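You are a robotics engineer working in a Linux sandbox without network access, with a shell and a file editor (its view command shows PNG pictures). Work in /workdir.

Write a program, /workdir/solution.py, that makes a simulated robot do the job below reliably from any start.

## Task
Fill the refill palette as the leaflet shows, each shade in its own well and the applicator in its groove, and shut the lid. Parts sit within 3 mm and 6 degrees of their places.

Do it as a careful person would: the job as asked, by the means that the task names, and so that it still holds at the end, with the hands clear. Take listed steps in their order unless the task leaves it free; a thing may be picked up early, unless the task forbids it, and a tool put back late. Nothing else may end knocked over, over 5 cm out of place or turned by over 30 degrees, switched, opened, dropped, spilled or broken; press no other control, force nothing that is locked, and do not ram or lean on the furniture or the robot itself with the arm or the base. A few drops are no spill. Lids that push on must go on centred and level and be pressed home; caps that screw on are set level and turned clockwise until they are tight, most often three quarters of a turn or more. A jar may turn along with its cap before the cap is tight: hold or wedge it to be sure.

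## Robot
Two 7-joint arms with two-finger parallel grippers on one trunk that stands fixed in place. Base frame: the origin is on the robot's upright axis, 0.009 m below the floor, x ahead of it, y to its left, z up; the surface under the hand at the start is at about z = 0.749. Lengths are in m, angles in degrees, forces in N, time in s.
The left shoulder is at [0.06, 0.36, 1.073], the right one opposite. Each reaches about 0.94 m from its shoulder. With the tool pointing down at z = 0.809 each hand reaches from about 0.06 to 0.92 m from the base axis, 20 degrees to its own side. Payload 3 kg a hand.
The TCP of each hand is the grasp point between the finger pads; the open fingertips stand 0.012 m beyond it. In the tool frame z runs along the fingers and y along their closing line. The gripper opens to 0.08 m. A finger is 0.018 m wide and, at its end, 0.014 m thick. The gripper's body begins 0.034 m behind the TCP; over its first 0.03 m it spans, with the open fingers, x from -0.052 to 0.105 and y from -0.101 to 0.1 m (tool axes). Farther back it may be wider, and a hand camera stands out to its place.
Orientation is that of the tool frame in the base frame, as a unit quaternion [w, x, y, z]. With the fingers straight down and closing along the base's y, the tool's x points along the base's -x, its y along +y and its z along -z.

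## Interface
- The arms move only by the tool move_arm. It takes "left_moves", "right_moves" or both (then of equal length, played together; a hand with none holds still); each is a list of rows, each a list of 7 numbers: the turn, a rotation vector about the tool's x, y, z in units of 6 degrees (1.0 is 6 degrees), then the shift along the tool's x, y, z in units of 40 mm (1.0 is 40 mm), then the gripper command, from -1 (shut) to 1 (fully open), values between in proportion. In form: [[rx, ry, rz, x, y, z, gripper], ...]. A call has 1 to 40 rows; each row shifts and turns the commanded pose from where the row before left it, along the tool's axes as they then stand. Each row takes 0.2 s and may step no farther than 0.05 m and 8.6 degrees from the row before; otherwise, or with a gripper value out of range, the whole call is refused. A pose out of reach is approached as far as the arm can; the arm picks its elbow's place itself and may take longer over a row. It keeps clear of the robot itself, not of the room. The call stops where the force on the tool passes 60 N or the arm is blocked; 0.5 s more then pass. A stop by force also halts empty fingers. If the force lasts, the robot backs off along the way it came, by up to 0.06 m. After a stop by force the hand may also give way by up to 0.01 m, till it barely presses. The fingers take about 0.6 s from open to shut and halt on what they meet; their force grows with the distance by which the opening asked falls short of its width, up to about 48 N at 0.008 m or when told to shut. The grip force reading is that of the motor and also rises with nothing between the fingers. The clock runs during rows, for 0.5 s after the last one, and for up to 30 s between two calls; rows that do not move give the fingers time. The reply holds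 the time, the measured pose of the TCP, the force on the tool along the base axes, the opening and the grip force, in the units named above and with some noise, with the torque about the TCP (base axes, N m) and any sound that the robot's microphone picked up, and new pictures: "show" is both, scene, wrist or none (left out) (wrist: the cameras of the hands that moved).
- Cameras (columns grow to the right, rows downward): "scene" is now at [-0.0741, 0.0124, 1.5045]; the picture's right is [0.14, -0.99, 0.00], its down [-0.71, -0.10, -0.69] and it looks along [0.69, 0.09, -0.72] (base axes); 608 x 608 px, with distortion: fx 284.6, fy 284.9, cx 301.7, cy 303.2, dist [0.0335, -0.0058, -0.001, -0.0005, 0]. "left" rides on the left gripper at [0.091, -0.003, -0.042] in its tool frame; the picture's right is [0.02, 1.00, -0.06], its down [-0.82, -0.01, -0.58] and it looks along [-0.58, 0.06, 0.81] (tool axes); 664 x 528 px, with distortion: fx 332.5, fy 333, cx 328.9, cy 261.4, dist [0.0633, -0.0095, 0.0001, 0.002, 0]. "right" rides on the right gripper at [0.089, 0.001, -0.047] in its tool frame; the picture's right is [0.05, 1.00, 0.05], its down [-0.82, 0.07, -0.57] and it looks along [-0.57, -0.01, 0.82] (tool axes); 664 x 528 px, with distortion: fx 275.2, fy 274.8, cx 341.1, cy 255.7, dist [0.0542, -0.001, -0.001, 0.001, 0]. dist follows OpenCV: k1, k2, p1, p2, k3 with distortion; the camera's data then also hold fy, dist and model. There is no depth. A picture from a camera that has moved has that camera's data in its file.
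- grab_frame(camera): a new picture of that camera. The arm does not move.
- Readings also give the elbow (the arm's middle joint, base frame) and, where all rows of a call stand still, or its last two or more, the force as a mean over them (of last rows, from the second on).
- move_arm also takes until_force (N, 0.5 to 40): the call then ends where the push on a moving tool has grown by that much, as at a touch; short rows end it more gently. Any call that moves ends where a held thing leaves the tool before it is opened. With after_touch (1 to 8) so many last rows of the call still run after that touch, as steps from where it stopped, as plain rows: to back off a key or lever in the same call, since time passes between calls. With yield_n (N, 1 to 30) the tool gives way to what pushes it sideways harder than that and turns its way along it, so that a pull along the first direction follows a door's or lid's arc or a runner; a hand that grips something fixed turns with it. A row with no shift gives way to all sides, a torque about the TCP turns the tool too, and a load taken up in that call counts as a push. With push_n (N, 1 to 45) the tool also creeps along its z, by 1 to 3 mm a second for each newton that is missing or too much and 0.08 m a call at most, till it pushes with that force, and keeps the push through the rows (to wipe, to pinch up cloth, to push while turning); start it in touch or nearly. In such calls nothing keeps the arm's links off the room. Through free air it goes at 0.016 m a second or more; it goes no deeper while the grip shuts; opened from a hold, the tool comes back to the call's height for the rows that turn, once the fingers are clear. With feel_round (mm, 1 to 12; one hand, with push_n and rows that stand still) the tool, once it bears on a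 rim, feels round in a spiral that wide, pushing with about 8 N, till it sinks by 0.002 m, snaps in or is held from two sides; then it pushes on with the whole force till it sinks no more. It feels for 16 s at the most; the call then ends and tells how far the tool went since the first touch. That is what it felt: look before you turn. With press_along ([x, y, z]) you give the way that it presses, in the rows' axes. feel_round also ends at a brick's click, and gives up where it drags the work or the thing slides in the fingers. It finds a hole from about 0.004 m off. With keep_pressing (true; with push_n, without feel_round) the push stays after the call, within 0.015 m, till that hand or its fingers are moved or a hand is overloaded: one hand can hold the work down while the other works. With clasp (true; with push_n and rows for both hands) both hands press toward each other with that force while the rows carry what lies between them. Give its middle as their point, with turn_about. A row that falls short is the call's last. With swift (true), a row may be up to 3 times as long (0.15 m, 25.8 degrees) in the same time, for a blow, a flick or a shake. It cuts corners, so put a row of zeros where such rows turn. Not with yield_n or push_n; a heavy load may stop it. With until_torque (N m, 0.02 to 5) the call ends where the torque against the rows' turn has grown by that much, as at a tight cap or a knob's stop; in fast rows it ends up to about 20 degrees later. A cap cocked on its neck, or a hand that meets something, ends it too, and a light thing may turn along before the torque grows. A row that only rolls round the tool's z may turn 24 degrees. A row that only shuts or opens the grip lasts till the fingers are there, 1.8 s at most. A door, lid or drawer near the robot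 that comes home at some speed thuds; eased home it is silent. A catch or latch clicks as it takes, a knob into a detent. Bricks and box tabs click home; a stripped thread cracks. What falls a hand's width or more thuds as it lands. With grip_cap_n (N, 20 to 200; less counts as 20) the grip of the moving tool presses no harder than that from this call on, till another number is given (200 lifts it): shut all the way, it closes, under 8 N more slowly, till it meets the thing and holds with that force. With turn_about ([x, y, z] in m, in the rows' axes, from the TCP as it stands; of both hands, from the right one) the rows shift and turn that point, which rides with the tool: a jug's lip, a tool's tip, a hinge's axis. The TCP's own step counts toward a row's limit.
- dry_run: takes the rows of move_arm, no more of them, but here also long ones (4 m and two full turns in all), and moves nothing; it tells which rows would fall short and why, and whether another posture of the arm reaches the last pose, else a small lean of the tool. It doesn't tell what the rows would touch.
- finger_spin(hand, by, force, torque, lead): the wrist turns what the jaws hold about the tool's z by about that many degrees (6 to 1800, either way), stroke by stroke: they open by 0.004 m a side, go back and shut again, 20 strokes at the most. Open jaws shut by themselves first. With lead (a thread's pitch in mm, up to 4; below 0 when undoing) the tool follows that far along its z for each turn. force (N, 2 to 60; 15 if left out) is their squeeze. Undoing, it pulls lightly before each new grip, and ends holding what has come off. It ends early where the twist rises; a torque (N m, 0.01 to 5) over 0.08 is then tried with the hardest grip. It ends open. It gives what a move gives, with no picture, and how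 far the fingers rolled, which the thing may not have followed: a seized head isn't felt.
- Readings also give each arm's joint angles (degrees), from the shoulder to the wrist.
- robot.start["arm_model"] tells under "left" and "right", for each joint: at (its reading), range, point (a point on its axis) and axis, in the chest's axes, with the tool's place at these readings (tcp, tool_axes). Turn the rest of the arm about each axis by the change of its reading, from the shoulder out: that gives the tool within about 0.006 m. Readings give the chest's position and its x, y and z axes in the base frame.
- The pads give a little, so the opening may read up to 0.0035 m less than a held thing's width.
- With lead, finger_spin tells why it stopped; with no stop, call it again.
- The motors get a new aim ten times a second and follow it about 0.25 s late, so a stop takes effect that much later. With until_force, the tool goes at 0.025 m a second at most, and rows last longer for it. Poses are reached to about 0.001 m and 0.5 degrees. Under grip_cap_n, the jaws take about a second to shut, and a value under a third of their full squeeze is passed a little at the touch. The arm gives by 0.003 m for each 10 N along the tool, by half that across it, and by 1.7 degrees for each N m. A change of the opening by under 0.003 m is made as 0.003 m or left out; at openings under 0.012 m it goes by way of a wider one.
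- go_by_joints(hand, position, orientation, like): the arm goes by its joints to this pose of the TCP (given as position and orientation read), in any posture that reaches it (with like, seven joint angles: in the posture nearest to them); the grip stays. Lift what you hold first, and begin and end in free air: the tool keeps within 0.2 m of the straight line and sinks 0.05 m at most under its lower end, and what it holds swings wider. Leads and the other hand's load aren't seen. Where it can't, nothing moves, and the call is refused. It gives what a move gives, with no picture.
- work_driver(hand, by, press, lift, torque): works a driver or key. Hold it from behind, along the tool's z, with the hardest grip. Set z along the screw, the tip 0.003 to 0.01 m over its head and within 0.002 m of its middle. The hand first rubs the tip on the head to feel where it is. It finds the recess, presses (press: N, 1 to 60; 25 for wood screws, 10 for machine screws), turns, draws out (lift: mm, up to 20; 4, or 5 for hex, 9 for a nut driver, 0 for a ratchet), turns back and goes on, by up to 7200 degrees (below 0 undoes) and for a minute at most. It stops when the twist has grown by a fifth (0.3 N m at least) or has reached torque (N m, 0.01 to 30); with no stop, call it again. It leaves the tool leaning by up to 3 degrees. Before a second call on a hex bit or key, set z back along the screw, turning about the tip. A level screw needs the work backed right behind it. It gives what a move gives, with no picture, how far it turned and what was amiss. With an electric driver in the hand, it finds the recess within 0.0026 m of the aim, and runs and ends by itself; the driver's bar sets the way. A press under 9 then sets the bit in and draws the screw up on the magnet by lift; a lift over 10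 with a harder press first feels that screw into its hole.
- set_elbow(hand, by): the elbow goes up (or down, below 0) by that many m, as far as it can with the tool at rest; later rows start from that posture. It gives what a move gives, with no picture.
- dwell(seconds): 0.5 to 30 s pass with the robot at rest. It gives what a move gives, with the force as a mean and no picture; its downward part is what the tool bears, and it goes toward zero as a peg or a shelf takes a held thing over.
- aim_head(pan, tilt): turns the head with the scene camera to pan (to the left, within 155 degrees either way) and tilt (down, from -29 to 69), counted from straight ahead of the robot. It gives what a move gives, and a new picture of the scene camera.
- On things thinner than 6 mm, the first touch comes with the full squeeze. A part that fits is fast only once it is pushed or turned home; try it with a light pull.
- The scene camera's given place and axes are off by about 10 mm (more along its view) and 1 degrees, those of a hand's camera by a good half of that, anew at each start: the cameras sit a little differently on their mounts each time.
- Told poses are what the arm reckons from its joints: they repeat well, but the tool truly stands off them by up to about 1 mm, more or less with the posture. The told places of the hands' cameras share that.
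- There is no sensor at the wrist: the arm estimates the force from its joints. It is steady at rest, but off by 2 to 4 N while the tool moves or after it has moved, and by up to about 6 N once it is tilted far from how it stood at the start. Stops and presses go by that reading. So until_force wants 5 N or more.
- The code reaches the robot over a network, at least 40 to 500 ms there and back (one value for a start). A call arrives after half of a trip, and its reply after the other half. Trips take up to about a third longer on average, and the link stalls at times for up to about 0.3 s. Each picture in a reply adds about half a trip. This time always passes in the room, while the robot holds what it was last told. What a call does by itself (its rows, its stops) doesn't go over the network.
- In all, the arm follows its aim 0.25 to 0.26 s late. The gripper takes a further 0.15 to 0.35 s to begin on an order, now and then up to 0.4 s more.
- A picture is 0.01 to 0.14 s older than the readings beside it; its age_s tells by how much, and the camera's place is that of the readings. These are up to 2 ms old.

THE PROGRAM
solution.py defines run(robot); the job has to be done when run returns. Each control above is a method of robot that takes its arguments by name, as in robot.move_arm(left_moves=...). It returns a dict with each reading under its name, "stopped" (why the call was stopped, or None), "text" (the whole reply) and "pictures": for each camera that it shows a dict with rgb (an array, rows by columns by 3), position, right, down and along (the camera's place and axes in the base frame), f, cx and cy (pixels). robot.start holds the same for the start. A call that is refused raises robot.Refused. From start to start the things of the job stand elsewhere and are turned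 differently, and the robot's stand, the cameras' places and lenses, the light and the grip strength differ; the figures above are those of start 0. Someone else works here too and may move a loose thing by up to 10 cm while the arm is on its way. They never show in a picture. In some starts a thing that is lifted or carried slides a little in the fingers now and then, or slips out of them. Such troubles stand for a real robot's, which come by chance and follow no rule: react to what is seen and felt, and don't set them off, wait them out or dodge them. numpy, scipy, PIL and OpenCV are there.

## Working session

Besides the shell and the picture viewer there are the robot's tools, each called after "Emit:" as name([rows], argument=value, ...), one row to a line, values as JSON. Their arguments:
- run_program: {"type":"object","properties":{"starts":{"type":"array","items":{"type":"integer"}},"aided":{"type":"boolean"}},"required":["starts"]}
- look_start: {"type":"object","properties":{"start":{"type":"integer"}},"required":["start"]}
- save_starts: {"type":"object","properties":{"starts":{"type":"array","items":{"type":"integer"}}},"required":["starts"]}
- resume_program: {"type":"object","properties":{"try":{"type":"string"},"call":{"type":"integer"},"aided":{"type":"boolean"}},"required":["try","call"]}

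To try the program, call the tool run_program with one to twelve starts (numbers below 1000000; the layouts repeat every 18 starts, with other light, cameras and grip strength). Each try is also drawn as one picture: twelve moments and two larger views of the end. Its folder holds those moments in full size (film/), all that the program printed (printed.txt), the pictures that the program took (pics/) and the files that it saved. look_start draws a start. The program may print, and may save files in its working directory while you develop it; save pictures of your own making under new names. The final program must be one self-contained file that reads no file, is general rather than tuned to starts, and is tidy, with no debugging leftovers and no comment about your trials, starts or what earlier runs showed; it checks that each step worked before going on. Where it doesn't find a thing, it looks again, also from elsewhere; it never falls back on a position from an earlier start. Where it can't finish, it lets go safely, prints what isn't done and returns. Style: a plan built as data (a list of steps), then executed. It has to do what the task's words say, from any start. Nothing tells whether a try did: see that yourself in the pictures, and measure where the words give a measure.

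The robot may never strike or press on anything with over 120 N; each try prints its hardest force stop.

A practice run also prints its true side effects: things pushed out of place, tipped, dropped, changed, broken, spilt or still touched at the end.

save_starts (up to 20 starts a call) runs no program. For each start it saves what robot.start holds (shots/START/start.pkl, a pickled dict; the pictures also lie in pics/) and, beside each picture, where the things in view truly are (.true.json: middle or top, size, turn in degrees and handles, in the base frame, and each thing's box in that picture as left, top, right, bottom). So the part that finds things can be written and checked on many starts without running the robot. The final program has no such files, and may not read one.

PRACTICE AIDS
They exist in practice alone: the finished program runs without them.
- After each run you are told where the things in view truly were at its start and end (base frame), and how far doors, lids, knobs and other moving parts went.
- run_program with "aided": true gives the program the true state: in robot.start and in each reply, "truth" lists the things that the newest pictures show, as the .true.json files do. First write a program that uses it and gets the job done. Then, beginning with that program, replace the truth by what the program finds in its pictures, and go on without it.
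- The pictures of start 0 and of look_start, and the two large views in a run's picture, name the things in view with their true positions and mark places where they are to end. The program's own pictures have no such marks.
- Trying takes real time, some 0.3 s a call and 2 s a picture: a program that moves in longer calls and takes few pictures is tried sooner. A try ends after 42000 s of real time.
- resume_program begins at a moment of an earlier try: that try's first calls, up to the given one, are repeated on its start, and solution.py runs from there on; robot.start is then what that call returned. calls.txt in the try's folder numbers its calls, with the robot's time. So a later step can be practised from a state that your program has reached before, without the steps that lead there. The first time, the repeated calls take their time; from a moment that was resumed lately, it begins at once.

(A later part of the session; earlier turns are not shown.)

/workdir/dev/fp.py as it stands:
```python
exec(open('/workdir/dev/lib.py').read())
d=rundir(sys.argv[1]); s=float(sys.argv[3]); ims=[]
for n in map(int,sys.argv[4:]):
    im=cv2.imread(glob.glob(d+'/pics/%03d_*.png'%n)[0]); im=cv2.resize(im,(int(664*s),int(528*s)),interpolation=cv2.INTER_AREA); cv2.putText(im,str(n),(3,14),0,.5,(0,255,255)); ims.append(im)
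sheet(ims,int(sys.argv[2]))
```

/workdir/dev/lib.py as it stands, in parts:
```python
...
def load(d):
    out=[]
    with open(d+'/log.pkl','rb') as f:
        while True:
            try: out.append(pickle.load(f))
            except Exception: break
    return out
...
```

Emit:
run_program(starts=[180,181,182,183,184,185,186,187,188,189,190,191])

```text
start 180: the program ran to its end; ended at 1383 s after 724 calls; force stops 0; side effects: none; picture: runs/048_start180/film.png
truly, at the start (base frame, m): refill palette middle [0.674, 0.0, 0.755], turned 6.0 degrees; eyeshadow refill middle [0.588, -0.184, 0.762], turned 170.0 degrees; eyeshadow refill middle [0.561, 0.355, 0.755], turned 33.0 degrees; eyeshadow refill middle [0.516, -0.183, 0.755], turned -45.0 degrees; eyeshadow refill middle [0.71, 0.136, 0.762], turned 112.0 degrees; eyeshadow refill middle [0.739, -0.205, 0.762], turned 10.0 degrees; eyeshadow refill middle [0.621, 0.27, 0.762], turned -91.0 degrees; eyeshadow refill middle [0.68, 0.22, 0.762], turned 112.0 degrees; eyeshadow refill middle [0.651, -0.256, 0.762], turned 102.0 degrees; bronzer refill middle [0.801, 0.277, 0.755], turned 18.0 degrees; blush refill middle [0.666, -0.188, 0.762], turned -101.0 degrees; highlighter refill middle [0.586, 0.177, 0.762], turned -53.0 degrees; applicator middle [0.741, -0.291, 0.761], turned 72.0 degrees; shade board middle [0.646, -0.233, 0.752], turned -101.0 degrees; refill palette lid middle [0.659, 0.132, 0.8], turned to 140.0 degrees (shut 0.0, open 140.0); shade board middle [0.653, 0.214, 0.752], turned -109.0 degrees
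truly, at the end (base frame, m): refill palette middle [0.668, -0.004, 0.755], turned 6.0 degrees; eyeshadow refill middle [0.591, 0.031, 0.761], turned 177.0 degrees; eyeshadow refill middle [0.634, 0.036, 0.761], turned 24.0 degrees; eyeshadow refill middle [0.676, 0.04, 0.761], turned -39.0 degrees; eyeshadow refill middle [0.718, 0.044, 0.761], turned 137.0 degrees; eyeshadow refill middle [0.595, -0.011, 0.761], turned 16.0 degrees; eyeshadow refill middle [0.638, -0.007, 0.761], turned -85.0 degrees; eyeshadow refill middle [0.68, -0.002, 0.761], turned -122.0 degrees; eyeshadow refill middle [0.722, 0.002, 0.761], turned 110.0 degrees; bronzer refill middle [0.607, -0.053, 0.761], turned 6.0 degrees; blush refill middle [0.663, -0.047, 0.761], turned -174.0 degrees; highlighter refill middle [0.719, -0.042, 0.761], turned 6.0 degrees; applicator middle [0.752, 0.006, 0.76], turned 72.0 degrees
truly, parts that move: refill palette lid turns from 0 (shut) to 140 (open) degrees: 140 at the start, -0 to 140 on the way, -0 at the end
seat applicator: applicator does not lie flat in its seat
seat applicator: applicator is no longer where it was
seat applicator: there is no room to take it
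seat applicator: stopped in row 2 (right hand): the held thing left the tool
set aside applicator: applicator is no longer where it was
seat applicator: applicator is no longer where it was
seat applicator: there is no room to take it
The palette is filled and its lid is shut.

start 181: the program ran to its end; ended at 875 s after 495 calls; force stops 0; side effects: none; picture: runs/048_start181/film.png
truly, at the start (base frame, m): refill palette middle [0.629, 0.086, 0.747], turned -86.0 degrees; eyeshadow refill middle [0.711, 0.332, 0.754], turned -42.0 degrees; eyeshadow refill middle [0.656, -0.144, 0.754], turned 77.0 degrees; eyeshadow refill middle [0.726, -0.14, 0.754], turned 114.0 degrees; eyeshadow refill middle [0.587, 0.296, 0.754], turned -21.0 degrees; eyeshadow refill middle [0.641, 0.356, 0.754], turned -77.0 degrees; eyeshadow refill middle [0.541, -0.161, 0.754], turned -180.0 degrees; eyeshadow refill middle [0.6, 0.386, 0.754], turned 163.0 degrees; eyeshadow refill middle [0.585, -0.199, 0.747], turned 137.0 degrees; bronzer refill middle [0.789, 0.26, 0.754], turned -71.0 degrees; blush refill middle [0.623, 0.271, 0.754], turned -98.0 degrees; highlighter refill middle [0.671, -0.054, 0.754], turned 1.0 degrees; applicator middle [0.708, -0.193, 0.753], turned 26.0 degrees; shade board middle [0.626, -0.117, 0.744], turned -96.0 degrees; shade board middle [0.684, 0.308, 0.744], turned -111.0 degrees; refill palette lid middle [0.762, 0.094, 0.792], turned to 140.0 degrees (shut 0.0, open 140.0)
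truly, at the end (base frame, m): refill palette middle [0.631, 0.086, 0.747], turned -87.0 degrees; eyeshadow refill middle [0.669, 0.162, 0.753], turned -39.0 degrees; eyeshadow refill middle [0.672, 0.12, 0.753], turned 66.0 degrees; eyeshadow refill middle [0.675, 0.077, 0.753], turned 118.0 degrees; eyeshadow refill middle [0.677, 0.034, 0.753], turned -19.0 degrees; eyeshadow refill middle [0.628, 0.159, 0.753], turned -73.0 degrees; eyeshadow refill middle [0.63, 0.117, 0.753], turned -177.0 degrees; eyeshadow refill middle [0.632, 0.074, 0.753], turned 152.0 degrees; eyeshadow refill middle [0.635, 0.031, 0.753], turned 140.0 degrees; bronzer refill middle [0.586, 0.15, 0.753], turned -87.0 degrees; blush refill middle [0.589, 0.093, 0.753], turned -87.0 degrees; highlighter refill middle [0.591, 0.036, 0.753], turned 93.0 degrees; applicator middle [0.637, 0.001, 0.752], turned 93.0 degrees
truly, parts that move: refill palette lid turns from 0 (shut) to 140 (open) degrees: 140 at the start, -0 to 140 on the way, -0 at the end
The palette is filled and its lid is shut.

start 182: the program ran to its end; ended at 963 s after 540 calls; force stops 0; side effects: none; picture: runs/048_start182/film.png
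truly, at the start (base frame, m): refill palette middle [0.603, -0.145, 0.75], turned -99.0 degrees; eyeshadow refill middle [0.759, -0.01, 0.756], turned -73.0 degrees; eyeshadow refill middle [0.577, 0.131, 0.756], turned 97.0 degrees; eyeshadow refill middle [0.488, -0.303, 0.753], turned -11.0 degrees; eyeshadow refill middle [0.56, -0.324, 0.756], turned 66.0 degrees; eyeshadow refill middle [0.561, -0.374, 0.756], turned 122.0 degrees; eyeshadow refill middle [0.704, 0.111, 0.756], turned -123.0 degrees; eyeshadow refill middle [0.658, -0.013, 0.75], turned -56.0 degrees; eyeshadow refill middle [0.685, -0.304, 0.756], turned 55.0 degrees; bronzer refill middle [0.61, -0.318, 0.756], turned 35.0 degrees; blush refill middle [0.755, 0.077, 0.756], turned 14.0 degrees; highlighter refill middle [0.648, 0.073, 0.756], turned -171.0 degrees; applicator middle [0.734, -0.427, 0.754], turned 3.0 degrees; shade board middle [0.676, 0.072, 0.747], turned -112.0 degrees; shade board middle [0.597, -0.366, 0.747], turned -83.0 degrees; refill palette lid middle [0.728, -0.165, 0.792], turned to 140.0 degrees (shut 0.0, open 140.0)
truly, at the end (base frame, m): refill palette middle [0.602, -0.149, 0.75], turned -98.0 degrees; eyeshadow refill middle [0.65, -0.086, 0.756], turned -83.0 degrees; eyeshadow refill middle [0.645, -0.126, 0.756], turned 88.0 degrees; eyeshadow refill middle [0.64, -0.166, 0.756], turned -71.0 degrees; eyeshadow refill middle [0.634, -0.206, 0.756], turned 43.0 degrees; eyeshadow refill middle [0.611, -0.08, 0.756], turned 128.0 degrees; eyeshadow refill middle [0.606, -0.12, 0.756], turned -130.0 degrees; eyeshadow refill middle [0.601, -0.16, 0.756], turned -50.0 degrees; eyeshadow refill middle [0.595, -0.2, 0.756], turned 64.0 degrees;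 bronzer refill middle [0.57, -0.082, 0.756], turned 82.0 degrees; blush refill middle [0.562, -0.135, 0.756], turned 82.0 degrees; highlighter refill middle [0.556, -0.188, 0.756], turned -98.0 degrees; applicator middle [0.591, -0.229, 0.755], turned -97.0 degrees; shade board middle [0.597, -0.366, 0.747], turned -83.0 degrees
truly, parts that move: refill palette lid turns from 0 (shut) to 140 (open) degrees: 140 at the start, -0 to 140 on the way, -0 at the end
The palette is filled and its lid is shut.

start 183: the program ran to its end; ended at 1605 s after 807 calls; force stops 0; side effects: none; picture: runs/048_start183/film.png
truly, at the start (base frame, m): refill palette middle [0.679, 0.056, 0.754], turned -101.0 degrees; eyeshadow refill middle [0.531, -0.13, 0.754], turned 161.0 degrees; eyeshadow refill middle [0.601, -0.247, 0.761], turned 166.0 degrees; eyeshadow refill middle [0.772, 0.227, 0.761], turned 50.0 degrees; eyeshadow refill middle [0.848, 0.254, 0.761], turned 104.0 degrees; eyeshadow refill middle [0.683, 0.199, 0.754], turned 117.0 degrees; eyeshadow refill middle [0.786, -0.124, 0.754], turned 138.0 degrees; eyeshadow refill middle [0.57, -0.056, 0.754], turned -80.0 degrees; eyeshadow refill middle [0.662, 0.347, 0.761], turned -35.0 degrees; highlighter refill middle [0.707, -0.109, 0.754], turned -9.0 degrees; blush refill middle [0.739, 0.267, 0.761], turned 87.0 degrees; bronzer refill middle [0.604, 0.202, 0.754], turned -89.0 degrees; applicator middle [0.726, -0.215, 0.76], turned -117.0 degrees; shade board middle [0.674, -0.198, 0.752], turned -96.0 degrees; shade board middle [0.752, 0.277, 0.752], turned -107.0 degrees; refill palette lid middle [0.801, 0.033, 0.796], turned to 140.0 degrees (shut 0.0, open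 140.0)
truly, at the end (base frame, m): refill palette middle [0.667, 0.053, 0.754], turned -101.0 degrees; eyeshadow refill middle [0.719, 0.112, 0.76], turned -167.0 degrees; eyeshadow refill middle [0.711, 0.073, 0.76], turned -139.0 degrees; eyeshadow refill middle [0.704, 0.034, 0.76], turned 84.0 degrees; eyeshadow refill middle [0.696, -0.005, 0.76], turned 122.0 degrees; eyeshadow refill middle [0.68, 0.119, 0.76], turned 105.0 degrees; eyeshadow refill middle [0.673, 0.081, 0.76], turned 130.0 degrees; eyeshadow refill middle [0.665, 0.042, 0.76], turned -75.0 degrees; eyeshadow refill middle [0.658, 0.003, 0.76], turned -31.0 degrees; highlighter refill middle [0.64, 0.12, 0.76], turned 79.0 degrees; blush refill middle [0.63, 0.068, 0.76], turned 79.0 degrees; bronzer refill middle [0.62, 0.017, 0.76], turned -101.0 degrees; applicator middle [0.651, -0.025, 0.759], turned -101.0 degrees
truly, parts that move: refill palette lid turns from 0 (shut) to 140 (open) degrees: 140 at the start, -0 to 140 on the way, -0 at the end
read leaflet: the drawing is not to be seen
read leaflet: the drawing is not to be seen
seat eyeshadow 1: stopped in row 10 (left hand): the held thing left the tool
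seat eyeshadow 2: stopped in row 15 (left hand): the held thing left the tool
seat eyeshadow 2: there is no room to take it
seat eyeshadow 2: there is no room to take it
seat oblong refill 2: stopped in row 2 (left hand): the held thing left the tool
The palette is filled and its lid is shut.

start 184: the program ran to its end; ended at 976 s after 533 calls; force stops 0; side effects: none; picture: runs/048_start184/film.png
truly, at the start (base frame, m): refill palette middle [0.625, 0.044, 0.75], turned -74.0 degrees; eyeshadow refill middle [0.611, 0.315, 0.754], turned -93.0 degrees; eyeshadow refill middle [0.546, 0.324, 0.75], turned 15.0 degrees; eyeshadow refill middle [0.587, -0.191, 0.756], turned -42.0 degrees; eyeshadow refill middle [0.581, -0.118, 0.756], turned 167.0 degrees; eyeshadow refill middle [0.717, 0.204, 0.756], turned 52.0 degrees; eyeshadow refill middle [0.533, 0.148, 0.756], turned 107.0 degrees; eyeshadow refill middle [0.772, -0.181, 0.756], turned 145.0 degrees; eyeshadow refill middle [0.744, -0.216, 0.756], turned -102.0 degrees; bronzer refill middle [0.523, 0.232, 0.756], turned 91.0 degrees; blush refill middle [0.664, 0.208, 0.756], turned 13.0 degrees; highlighter refill middle [0.785, -0.109, 0.756], turned -84.0 degrees; applicator middle [0.625, -0.188, 0.756], turned -155.0 degrees; shade board middle [0.698, -0.156, 0.747], turned -80.0 degrees; shade board middle [0.631, 0.239, 0.747], turned -74.0 degrees; refill palette lid middle [0.748, 0.079, 0.793], turned to 140.0 degrees (shut 0.0, open 140.0)
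truly, at the end (base frame, m): refill palette middle [0.628, 0.039, 0.75], turned -72.0 degrees; eyeshadow refill middle [0.645, 0.119, 0.756], turned -121.0 degrees; eyeshadow refill middle [0.658, 0.08, 0.756], turned 16.0 degrees; eyeshadow refill middle [0.671, 0.04, 0.756], turned -38.0 degrees; eyeshadow refill middle [0.683, 0.001, 0.756], turned 163.0 degrees; eyeshadow refill middle [0.607, 0.106, 0.756], turned -21.0 degrees; eyeshadow refill middle [0.619, 0.067, 0.756], turned 96.0 degrees; eyeshadow refill middle [0.632, 0.028, 0.756], turned 147.0 degrees; eyeshadow refill middle [0.644, -0.011, 0.756], turned -117.0 degrees; bronzer refill middle [0.569, 0.087, 0.756], turned 108.0 degrees; blush refill middle [0.586, 0.035, 0.756], turned -72.0 degrees; highlighter refill middle [0.602, -0.017, 0.756], turned -72.0 degrees; applicator middle [0.653, -0.039, 0.755], turned 107.0 degrees
truly, parts that move: refill palette lid turns from 0 (shut) to 140 (open) degrees: 140 at the start, -0 to 140 on the way, -0 at the end
seat oblong refill 1: oblong refill 1 is no longer where it was
The palette is filled and its lid is shut.

start 185: the program ran to its end; ended at 1089 s after 548 calls; force stops 0; side effects: none; picture: runs/048_start185/film.png
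truly, at the start (base frame, m): refill palette middle [0.699, 0.092, 0.749], turned -90.0 degrees; eyeshadow refill middle [0.624, -0.13, 0.754], turned -179.0 degrees; eyeshadow refill middle [0.714, 0.344, 0.754], turned -95.0 degrees; eyeshadow refill middle [0.687, -0.034, 0.753], turned 116.0 degrees; eyeshadow refill middle [0.799, 0.286, 0.754], turned 58.0 degrees; eyeshadow refill middle [0.804, -0.075, 0.754], turned 84.0 degrees; eyeshadow refill middle [0.638, 0.407, 0.754], turned 164.0 degrees; eyeshadow refill middle [0.767, 0.227, 0.749], turned 139.0 degrees; eyeshadow refill middle [0.834, -0.182, 0.754], turned -109.0 degrees; bronzer refill middle [0.697, 0.383, 0.754], turned 80.0 degrees; blush refill middle [0.634, 0.23, 0.749], turned -68.0 degrees; highlighter refill middle [0.656, -0.065, 0.754], turned -104.0 degrees; applicator middle [0.784, -0.171, 0.754], turned -42.0 degrees; shade board middle [0.723, 0.331, 0.745], turned -103.0 degrees; shade board middle [0.737, -0.115, 0.745], turned -94.0 degrees; refill palette lid middle [0.835, 0.091, 0.795], turned to 140.0 degrees (shut 0.0, open 140.0)
truly, at the end (base frame, m): refill palette middle [0.703, 0.088, 0.749], turned -90.0 degrees; eyeshadow refill middle [0.747, 0.163, 0.755], turned 180.0 degrees; eyeshadow refill middle [0.746, 0.119, 0.755], turned -77.0 degrees; eyeshadow refill middle [0.746, 0.076, 0.755], turned 86.0 degrees; eyeshadow refill middle [0.746, 0.033, 0.755], turned 57.0 degrees; eyeshadow refill middle [0.704, 0.163, 0.755], turned 83.0 degrees; eyeshadow refill middle [0.703, 0.12, 0.755], turned 162.0 degrees; eyeshadow refill middle [0.703, 0.076, 0.755], turned 138.0 degrees; eyeshadow refill middle [0.702, 0.032, 0.755], turned -65.0 degrees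; bronzer refill middle [0.659, 0.157, 0.755], turned 90.0 degrees; blush refill middle [0.659, 0.098, 0.755], turned -90.0 degrees; highlighter refill middle [0.658, 0.04, 0.755], turned -90.0 degrees; applicator middle [0.703, 0.001, 0.754], turned -91.0 degrees
truly, parts that move: refill palette lid turns from 0 (shut) to 140 (open) degrees: 140 at the start, 0 to 140 on the way, -0 at the end
seat oblong refill 3: oblong refill 3 is no longer where it was
The palette is filled and its lid is shut.

start 186: the program ran to its end; ended at 1130 s after 534 calls; force stops 0; side effects: none; picture: runs/048_start186/film.png
truly, at the start (base frame, m): refill palette middle [0.646, 0.025, 0.741], turned -92.0 degrees; eyeshadow refill middle [0.601, 0.274, 0.746], turned -102.0 degrees; eyeshadow refill middle [0.728, 0.206, 0.746], turned -42.0 degrees; eyeshadow refill middle [0.604, -0.195, 0.746], turned 95.0 degrees; eyeshadow refill middle [0.679, -0.194, 0.746], turned 152.0 degrees; eyeshadow refill middle [0.634, -0.129, 0.746], turned -177.0 degrees; eyeshadow refill middle [0.633, -0.233, 0.746], turned 134.0 degrees; eyeshadow refill middle [0.777, 0.222, 0.746], turned 10.0 degrees; eyeshadow refill middle [0.701, 0.328, 0.741], turned 94.0 degrees; bronzer refill middle [0.68, 0.185, 0.746], turned -60.0 degrees; blush refill middle [0.716, -0.129, 0.746], turned 132.0 degrees; highlighter refill middle [0.763, 0.281, 0.746], turned -117.0 degrees; applicator middle [0.744, -0.282, 0.746], turned 149.0 degrees; shade board middle [0.692, 0.234, 0.738], turned -88.0 degrees; shade board middle [0.695, -0.197, 0.738], turned -103.0 degrees; refill palette lid middle [0.77, 0.021, 0.782], turned to 140.0 degrees (shut 0.0, open 140.0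)
truly, at the end (base frame, m): refill palette middle [0.647, 0.014, 0.741], turned -90.0 degrees; eyeshadow refill middle [0.686, 0.082, 0.746], turned -93.0 degrees; eyeshadow refill middle [0.686, 0.042, 0.746], turned -42.0 degrees; eyeshadow refill middle [0.686, 0.002, 0.746], turned 100.0 degrees; eyeshadow refill middle [0.686, -0.037, 0.746], turned 150.0 degrees; eyeshadow refill middle [0.647, 0.082, 0.746], turned -177.0 degrees; eyeshadow refill middle [0.647, 0.042, 0.746], turned 133.0 degrees; eyeshadow refill middle [0.647, 0.003, 0.746], turned 9.0 degrees; eyeshadow refill middle [0.647, -0.037, 0.746], turned 93.0 degrees; bronzer refill middle [0.607, 0.076, 0.746], turned -90.0 degrees; blush refill middle [0.607, 0.023, 0.746], turned 90.0 degrees; highlighter refill middle [0.607, -0.03, 0.746], turned -90.0 degrees; applicator middle [0.646, -0.065, 0.746], turned 90.0 degrees
truly, parts that move: refill palette lid turns from 0 (shut) to 140 (open) degrees: 140 at the start, -0 to 140 on the way, -0 at the end
seat eyeshadow 3: stopped in row 7 (right hand): the held thing left the tool
The palette is filled and its lid is shut.

start 187: the program ran to its end; ended at 1093 s after 499 calls; force stops 0; side effects: none; picture: runs/048_start187/film.png
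truly, at the start (base frame, m): refill palette middle [0.621, 0.04, 0.745], turned -75.0 degrees; eyeshadow refill middle [0.777, -0.243, 0.745], turned 166.0 degrees; eyeshadow refill middle [0.637, 0.205, 0.751], turned 27.0 degrees; eyeshadow refill middle [0.592, -0.158, 0.751], turned -52.0 degrees; eyeshadow refill middle [0.532, -0.177, 0.745], turned 74.0 degrees; eyeshadow refill middle [0.519, 0.213, 0.751], turned -92.0 degrees; eyeshadow refill middle [0.782, 0.294, 0.745], turned 92.0 degrees; eyeshadow refill middle [0.655, -0.089, 0.751], turned 139.0 degrees; eyeshadow refill middle [0.519, 0.273, 0.751], turned -104.0 degrees; highlighter refill middle [0.727, -0.131, 0.751], turned -163.0 degrees; blush refill middle [0.547, 0.198, 0.751], turned 166.0 degrees; bronzer refill middle [0.685, 0.3, 0.751], turned 89.0 degrees; applicator middle [0.758, -0.161, 0.75], turned -30.0 degrees; shade board middle [0.621, 0.237, 0.742], turned -91.0 degrees; refill palette lid middle [0.744, 0.072, 0.788], turned to 140.0 degrees (shut 0.0, open 140.0); shade board middle [0.694, -0.142, 0.742], turned -77.0 degrees
truly, at the end (base frame, m): refill palette middle [0.625, 0.037, 0.745], turned -75.0 degrees; eyeshadow refill middle [0.646, 0.115, 0.751], turned 170.0 degrees; eyeshadow refill middle [0.656, 0.076, 0.751], turned 45.0 degrees; eyeshadow refill middle [0.667, 0.036, 0.751], turned -46.0 degrees; eyeshadow refill middle [0.678, -0.003, 0.751], turned 65.0 degrees; eyeshadow refill middle [0.607, 0.104, 0.751], turned -92.0 degrees; eyeshadow refill middle [0.618, 0.065, 0.751], turned 93.0 degrees; eyeshadow refill middle [0.628, 0.026, 0.751], turned 138.0 degrees; eyeshadow refill middle [0.639, -0.013, 0.751], turned -100.0 degrees;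 highlighter refill middle [0.569, 0.087, 0.751], turned 105.0 degrees; blush refill middle [0.583, 0.035, 0.751], turned 105.0 degrees; bronzer refill middle [0.597, -0.017, 0.751], turned 105.0 degrees; applicator middle [0.645, -0.042, 0.75], turned -75.0 degrees
truly, parts that move: refill palette lid turns from 0 (shut) to 140 (open) degrees: 140 at the start, -0 to 140 on the way, -0 at the end
The palette is filled and its lid is shut.

start 188: the program ran to its end; ended at 961 s after 487 calls; force stops 0; side effects: none; picture: runs/048_start188/film.png
truly, at the start (base frame, m): refill palette middle [0.657, -0.069, 0.756], turned 71.0 degrees; eyeshadow refill middle [0.768, 0.193, 0.761], turned 144.0 degrees; eyeshadow refill middle [0.649, 0.251, 0.756], turned 133.0 degrees; eyeshadow refill middle [0.639, -0.212, 0.761], turned -16.0 degrees; eyeshadow refill middle [0.705, 0.107, 0.761], turned -5.0 degrees; eyeshadow refill middle [0.552, -0.245, 0.761], turned -29.0 degrees; eyeshadow refill middle [0.763, -0.258, 0.761], turned 160.0 degrees; eyeshadow refill middle [0.778, -0.317, 0.756], turned 0.0 degrees; eyeshadow refill middle [0.684, 0.155, 0.761], turned -48.0 degrees; bronzer refill middle [0.612, 0.163, 0.761], turned -114.0 degrees; blush refill middle [0.818, 0.149, 0.761], turned -149.0 degrees; highlighter refill middle [0.717, -0.238, 0.761], turned -137.0 degrees; applicator middle [0.676, -0.344, 0.761], turned 65.0 degrees; shade board middle [0.724, 0.147, 0.752], turned -87.0 degrees; refill palette lid middle [0.529, -0.025, 0.802], turned to 140.0 degrees (shut 0.0, open 140.0); shade board middle [0.639, -0.267, 0.752], turned -106.0 degrees
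truly, at the end (base frame, m): refill palette middle [0.661, -0.07, 0.756], turned 72.0 degrees; eyeshadow refill middle [0.596, -0.127, 0.762], turned 140.0 degrees; eyeshadow refill middle [0.609, -0.086, 0.762], turned 129.0 degrees; eyeshadow refill middle [0.623, -0.044, 0.762], turned 10.0 degrees; eyeshadow refill middle [0.637, -0.003, 0.762], turned -9.0 degrees; eyeshadow refill middle [0.637, -0.14, 0.762], turned -33.0 degrees; eyeshadow refill middle [0.65, -0.099, 0.762], turned 155.0 degrees; eyeshadow refill middle [0.664, -0.058, 0.762], turned 26.0 degrees; eyeshadow refill middle [0.678, -0.017, 0.762], turned -52.0 degrees; bronzer refill middle [0.681, -0.147, 0.762], turned -108.0 degrees; blush refill middle [0.699, -0.092, 0.762], turned -108.0 degrees; highlighter refill middle [0.717, -0.037, 0.762], turned -108.0 degrees; applicator middle [0.689, 0.013, 0.761], turned 72.0 degrees
truly, parts that move: refill palette lid turns from 0 (shut) to 140 (open) degrees: 140 at the start, -0 to 140 on the way, -0 at the end
The palette is filled and its lid is shut.

start 189: the program ran to its end; ended at 976 s after 509 calls; force stops 0; side effects: none; picture: runs/048_start189/film.png
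truly, at the start (base frame, m): refill palette middle [0.585, 0.05, 0.751], turned -72.0 degrees; eyeshadow refill middle [0.634, -0.123, 0.757], turned -168.0 degrees; eyeshadow refill middle [0.722, -0.128, 0.757], turned 44.0 degrees; eyeshadow refill middle [0.786, -0.193, 0.757], turned 154.0 degrees; eyeshadow refill middle [0.566, -0.164, 0.757], turned -66.0 degrees; eyeshadow refill middle [0.619, 0.208, 0.757], turned 117.0 degrees; eyeshadow refill middle [0.507, 0.285, 0.757], turned 100.0 degrees; eyeshadow refill middle [0.515, 0.203, 0.757], turned -66.0 degrees; eyeshadow refill middle [0.726, 0.262, 0.757], turned 79.0 degrees; bronzer refill middle [0.575, 0.276, 0.757], turned -97.0 degrees; blush refill middle [0.726, 0.296, 0.757], turned -161.0 degrees; highlighter refill middle [0.767, -0.05, 0.751], turned 74.0 degrees; applicator middle [0.749, -0.182, 0.756], turned -154.0 degrees; shade board middle [0.686, -0.154, 0.748], turned -84.0 degrees; shade board middle [0.614, 0.251, 0.748], turned -97.0 degrees; refill palette lid middle [0.703, 0.088, 0.793], turned to 140.0 degrees (shut 0.0, open 140.0)
truly, at the end (base frame, m): refill palette middle [0.586, 0.051, 0.751], turned -70.0 degrees; eyeshadow refill middle [0.601, 0.129, 0.756], turned -172.0 degrees; eyeshadow refill middle [0.614, 0.091, 0.756], turned 4.0 degrees; eyeshadow refill middle [0.627, 0.054, 0.756], turned 174.0 degrees; eyeshadow refill middle [0.641, 0.016, 0.756], turned -63.0 degrees; eyeshadow refill middle [0.563, 0.116, 0.756], turned 121.0 degrees; eyeshadow refill middle [0.577, 0.078, 0.756], turned 105.0 degrees; eyeshadow refill middle [0.59, 0.04, 0.756], turned -63.0 degrees; eyeshadow refill middle [0.603, 0.003, 0.756], turned 86.0 degrees;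 bronzer refill middle [0.528, 0.096, 0.756], turned -70.0 degrees; blush refill middle [0.546, 0.046, 0.756], turned 110.0 degrees; highlighter refill middle [0.564, -0.004, 0.756], turned 110.0 degrees; applicator middle [0.612, -0.024, 0.756], turned 110.0 degrees
truly, parts that move: refill palette lid turns from 0 (shut) to 140 (open) degrees: 140 at the start, -0 to 140 on the way, -0 at the end
The palette is filled and its lid is shut.

start 190: the program ran to its end; ended at 1013 s after 556 calls; force stops 0; side effects: none; picture: runs/048_start190/film.png
truly, at the start (base frame, m): refill palette middle [0.644, -0.031, 0.754], turned -70.0 degrees; eyeshadow refill middle [0.572, -0.232, 0.758], turned 4.0 degrees; eyeshadow refill middle [0.564, 0.18, 0.76], turned -89.0 degrees; eyeshadow refill middle [0.687, 0.146, 0.76], turned -168.0 degrees; eyeshadow refill middle [0.651, 0.256, 0.76], turned 160.0 degrees; eyeshadow refill middle [0.642, -0.278, 0.76], turned 123.0 degrees; eyeshadow refill middle [0.638, -0.21, 0.76], turned 42.0 degrees; eyeshadow refill middle [0.775, -0.26, 0.76], turned -162.0 degrees; eyeshadow refill middle [0.74, 0.148, 0.76], turned 161.0 degrees; highlighter refill middle [0.789, -0.137, 0.754], turned 176.0 degrees; blush refill middle [0.559, 0.105, 0.754], turned -137.0 degrees; bronzer refill middle [0.604, 0.275, 0.76], turned -168.0 degrees; applicator middle [0.76, -0.3, 0.759], turned -159.0 degrees; shade board middle [0.669, 0.211, 0.751], turned -106.0 degrees; shade board middle [0.706, -0.247, 0.751], turned -83.0 degrees; refill palette lid middle [0.763, 0.012, 0.797], turned to 140.0 degrees (shut 0.0, open 140.0)
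truly, at the end (base frame, m): refill palette middle [0.64, -0.032, 0.754], turned -71.0 degrees; eyeshadow refill middle [0.656, 0.047, 0.76], turned -38.0 degrees; eyeshadow refill middle [0.669, 0.009, 0.76], turned -87.0 degrees; eyeshadow refill middle [0.682, -0.029, 0.76], turned 179.0 degrees; eyeshadow refill middle [0.695, -0.068, 0.76], turned 176.0 degrees; eyeshadow refill middle [0.618, 0.034, 0.76], turned 109.0 degrees; eyeshadow refill middle [0.631, -0.004, 0.76], turned 41.0 degrees; eyeshadow refill middle [0.644, -0.042, 0.76], turned -143.0 degrees; eyeshadow refill middle [0.657, -0.081, 0.76], turned -165.0 degrees; highlighter refill middle [0.581, 0.014, 0.76], turned 109.0 degrees; blush refill middle [0.599, -0.036, 0.76], turned -71.0 degrees; bronzer refill middle [0.616, -0.088, 0.76], turned 109.0 degrees; applicator middle [0.668, -0.108, 0.759], turned 109.0 degrees
truly, parts that move: refill palette lid turns from 0 (shut) to 140 (open) degrees: 140 at the start, -0 to 140 on the way, -0 at the end
seat eyeshadow 4: eyeshadow 4 is no longer where it was
seat oblong refill 3: oblong refill 3 does not lie flat in its seat
The palette is filled and its lid is shut.

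start 191: the program ran to its end; ended at 1102 s after 533 calls; force stops 0; side effects: none; picture: runs/048_start191/film.png
truly, at the start (base frame, m): refill palette middle [0.593, 0.057, 0.744], turned -93.0 degrees; eyeshadow refill middle [0.649, 0.254, 0.75], turned 24.0 degrees; eyeshadow refill middle [0.509, 0.324, 0.75], turned -127.0 degrees; eyeshadow refill middle [0.702, 0.318, 0.75], turned 48.0 degrees; eyeshadow refill middle [0.511, -0.189, 0.75], turned -86.0 degrees; eyeshadow refill middle [0.756, -0.072, 0.744], turned 24.0 degrees; eyeshadow refill middle [0.613, -0.173, 0.75], turned -49.0 degrees; eyeshadow refill middle [0.669, 0.208, 0.75], turned -102.0 degrees; eyeshadow refill middle [0.524, -0.132, 0.75], turned -121.0 degrees; bronzer refill middle [0.578, 0.211, 0.75], turned 36.0 degrees; blush refill middle [0.682, -0.13, 0.75], turned 131.0 degrees; highlighter refill middle [0.65, 0.303, 0.75], turned -22.0 degrees; applicator middle [0.691, -0.227, 0.749], turned 143.0 degrees; shade board middle [0.635, -0.172, 0.74], turned -91.0 degrees; shade board middle [0.614, 0.265, 0.74], turned -85.0 degrees; refill palette lid middle [0.733, 0.05, 0.791], turned to 140.0 degrees (shut 0.0, open 140.0)
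truly, at the end (base frame, m): refill palette middle [0.591, 0.057, 0.744], turned -92.0 degrees; eyeshadow refill middle [0.638, 0.132, 0.75], turned 52.0 degrees; eyeshadow refill middle [0.637, 0.087, 0.75], turned -128.0 degrees; eyeshadow refill middle [0.635, 0.043, 0.75], turned 47.0 degrees; eyeshadow refill middle [0.634, -0.002, 0.75], turned -87.0 degrees; eyeshadow refill middle [0.593, 0.134, 0.75], turned -23.0 degrees; eyeshadow refill middle [0.592, 0.089, 0.75], turned -36.0 degrees; eyeshadow refill middle [0.591, 0.044, 0.75], turned -103.0 degrees; eyeshadow refill middle [0.589, -0.001, 0.75], turned -122.0 degrees; bronzer refill middle [0.548, 0.128, 0.75], turned 88.0 degrees; blush refill middle [0.546, 0.068, 0.75], turned 88.0 degrees; highlighter refill middle [0.544, 0.008, 0.75], turned 87.0 degrees; applicator middle [0.588, -0.033, 0.749], turned 89.0 degrees
truly, parts that move: refill palette lid turns from 0 (shut) to 140 (open) degrees: 140 at the start, -0 to 140 on the way, -0 at the end
swing lid 10: the lid did not follow the hand
The palette is filled and its lid is shut.
```

```bash
cd /workdir; ls runs/048_start180/pics | grep png | tail -75 | sed 's/.png//; s/_left/L/; s/_right/R/' | tr '\n' ' '; grep -n -i "applicator" start0/pics/*.true.json shots/*/pics/000_scene.true.json 2>/dev/null | head -1 | cut -c1-100; python - <<'E'
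import json,glob
f=sorted(glob.glob('shots/*/pics/*.true.json'))
for g in f:
    T=json.load(open(g)); T=T if isinstance(T,list) else T.get('things',T)
    a=[x for x in T if x['name']=='applicator']
    if a: print(g,a[0]); break
E
```

```text
426L 428L 430L 435L 443L 452L 454L 456L 460L 464L 468L 473L 483L 490L 492L 494L 502R 504R 506R 510R 516R 523R 525R 527R 529R 532R 534R 539R 545R 554R 556R 558R 562R 564R 566R 572L 574L 579R 583R 585R 593L 597L 600L 610R 621L 623L 629R 631R 633R 639L 641L 646R 648R 650R 657L 659L 664R 668R 670R 678L 682L 685L 695R 703R 718R 720R 722R 724R 726R 728R 730R 744L 746L 762R 764R shots/0/pics/000_scene.true.json:1:{"time_s": 0.0, "things": [{"name": "refill palette", "centre": [
shots/0/pics/000_left.true.json {'name': 'applicator', 'centre': [0.741, -0.291, 0.761], 'size': [0.011, 0.101, 0.011], 'yaw': 72.0, 'tilt': 0, 'foot_top_z': [0.756, 0.766]}
```

```bash
cd /workdir; python dev/fp.py 048_start180 4 0.5 539 545 554 556 600 703 718 722
```

```text
(no output)
```

View /workdir/dev/a.png

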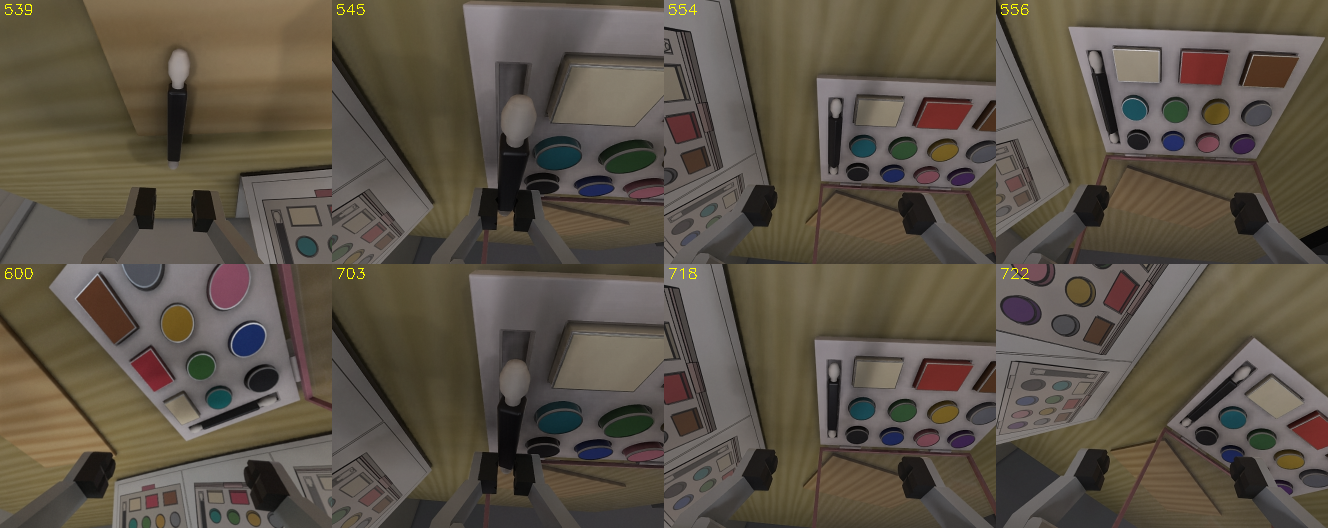

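```bash
cd /workdir; python - <<'E'
import cv2,glob,numpy as np
def c(n,x0,y0,w,h):
    im=cv2.imread(glob.glob('runs/048_start180/pics/%03d_*.png'%n)[0])[y0:y0+h,x0:x0+w]
    im=cv2.resize(im,(250,500),interpolation=cv2.INTER_CUBIC); im=(255*(im/170.).clip(0,1)**.6).astype(np.uint8); cv2.putText(im,str(n),(3,14),0,.5,(0,255,255)); return im
cv2.imwrite('dev/a.png',np.hstack([c(539,285,80,140,280),c(545,280,170,150,300),c(554,295,180,90,180),c(703,280,170,150,300),c(718,295,180,90,180)]))
E
```

```text
(no output)
```

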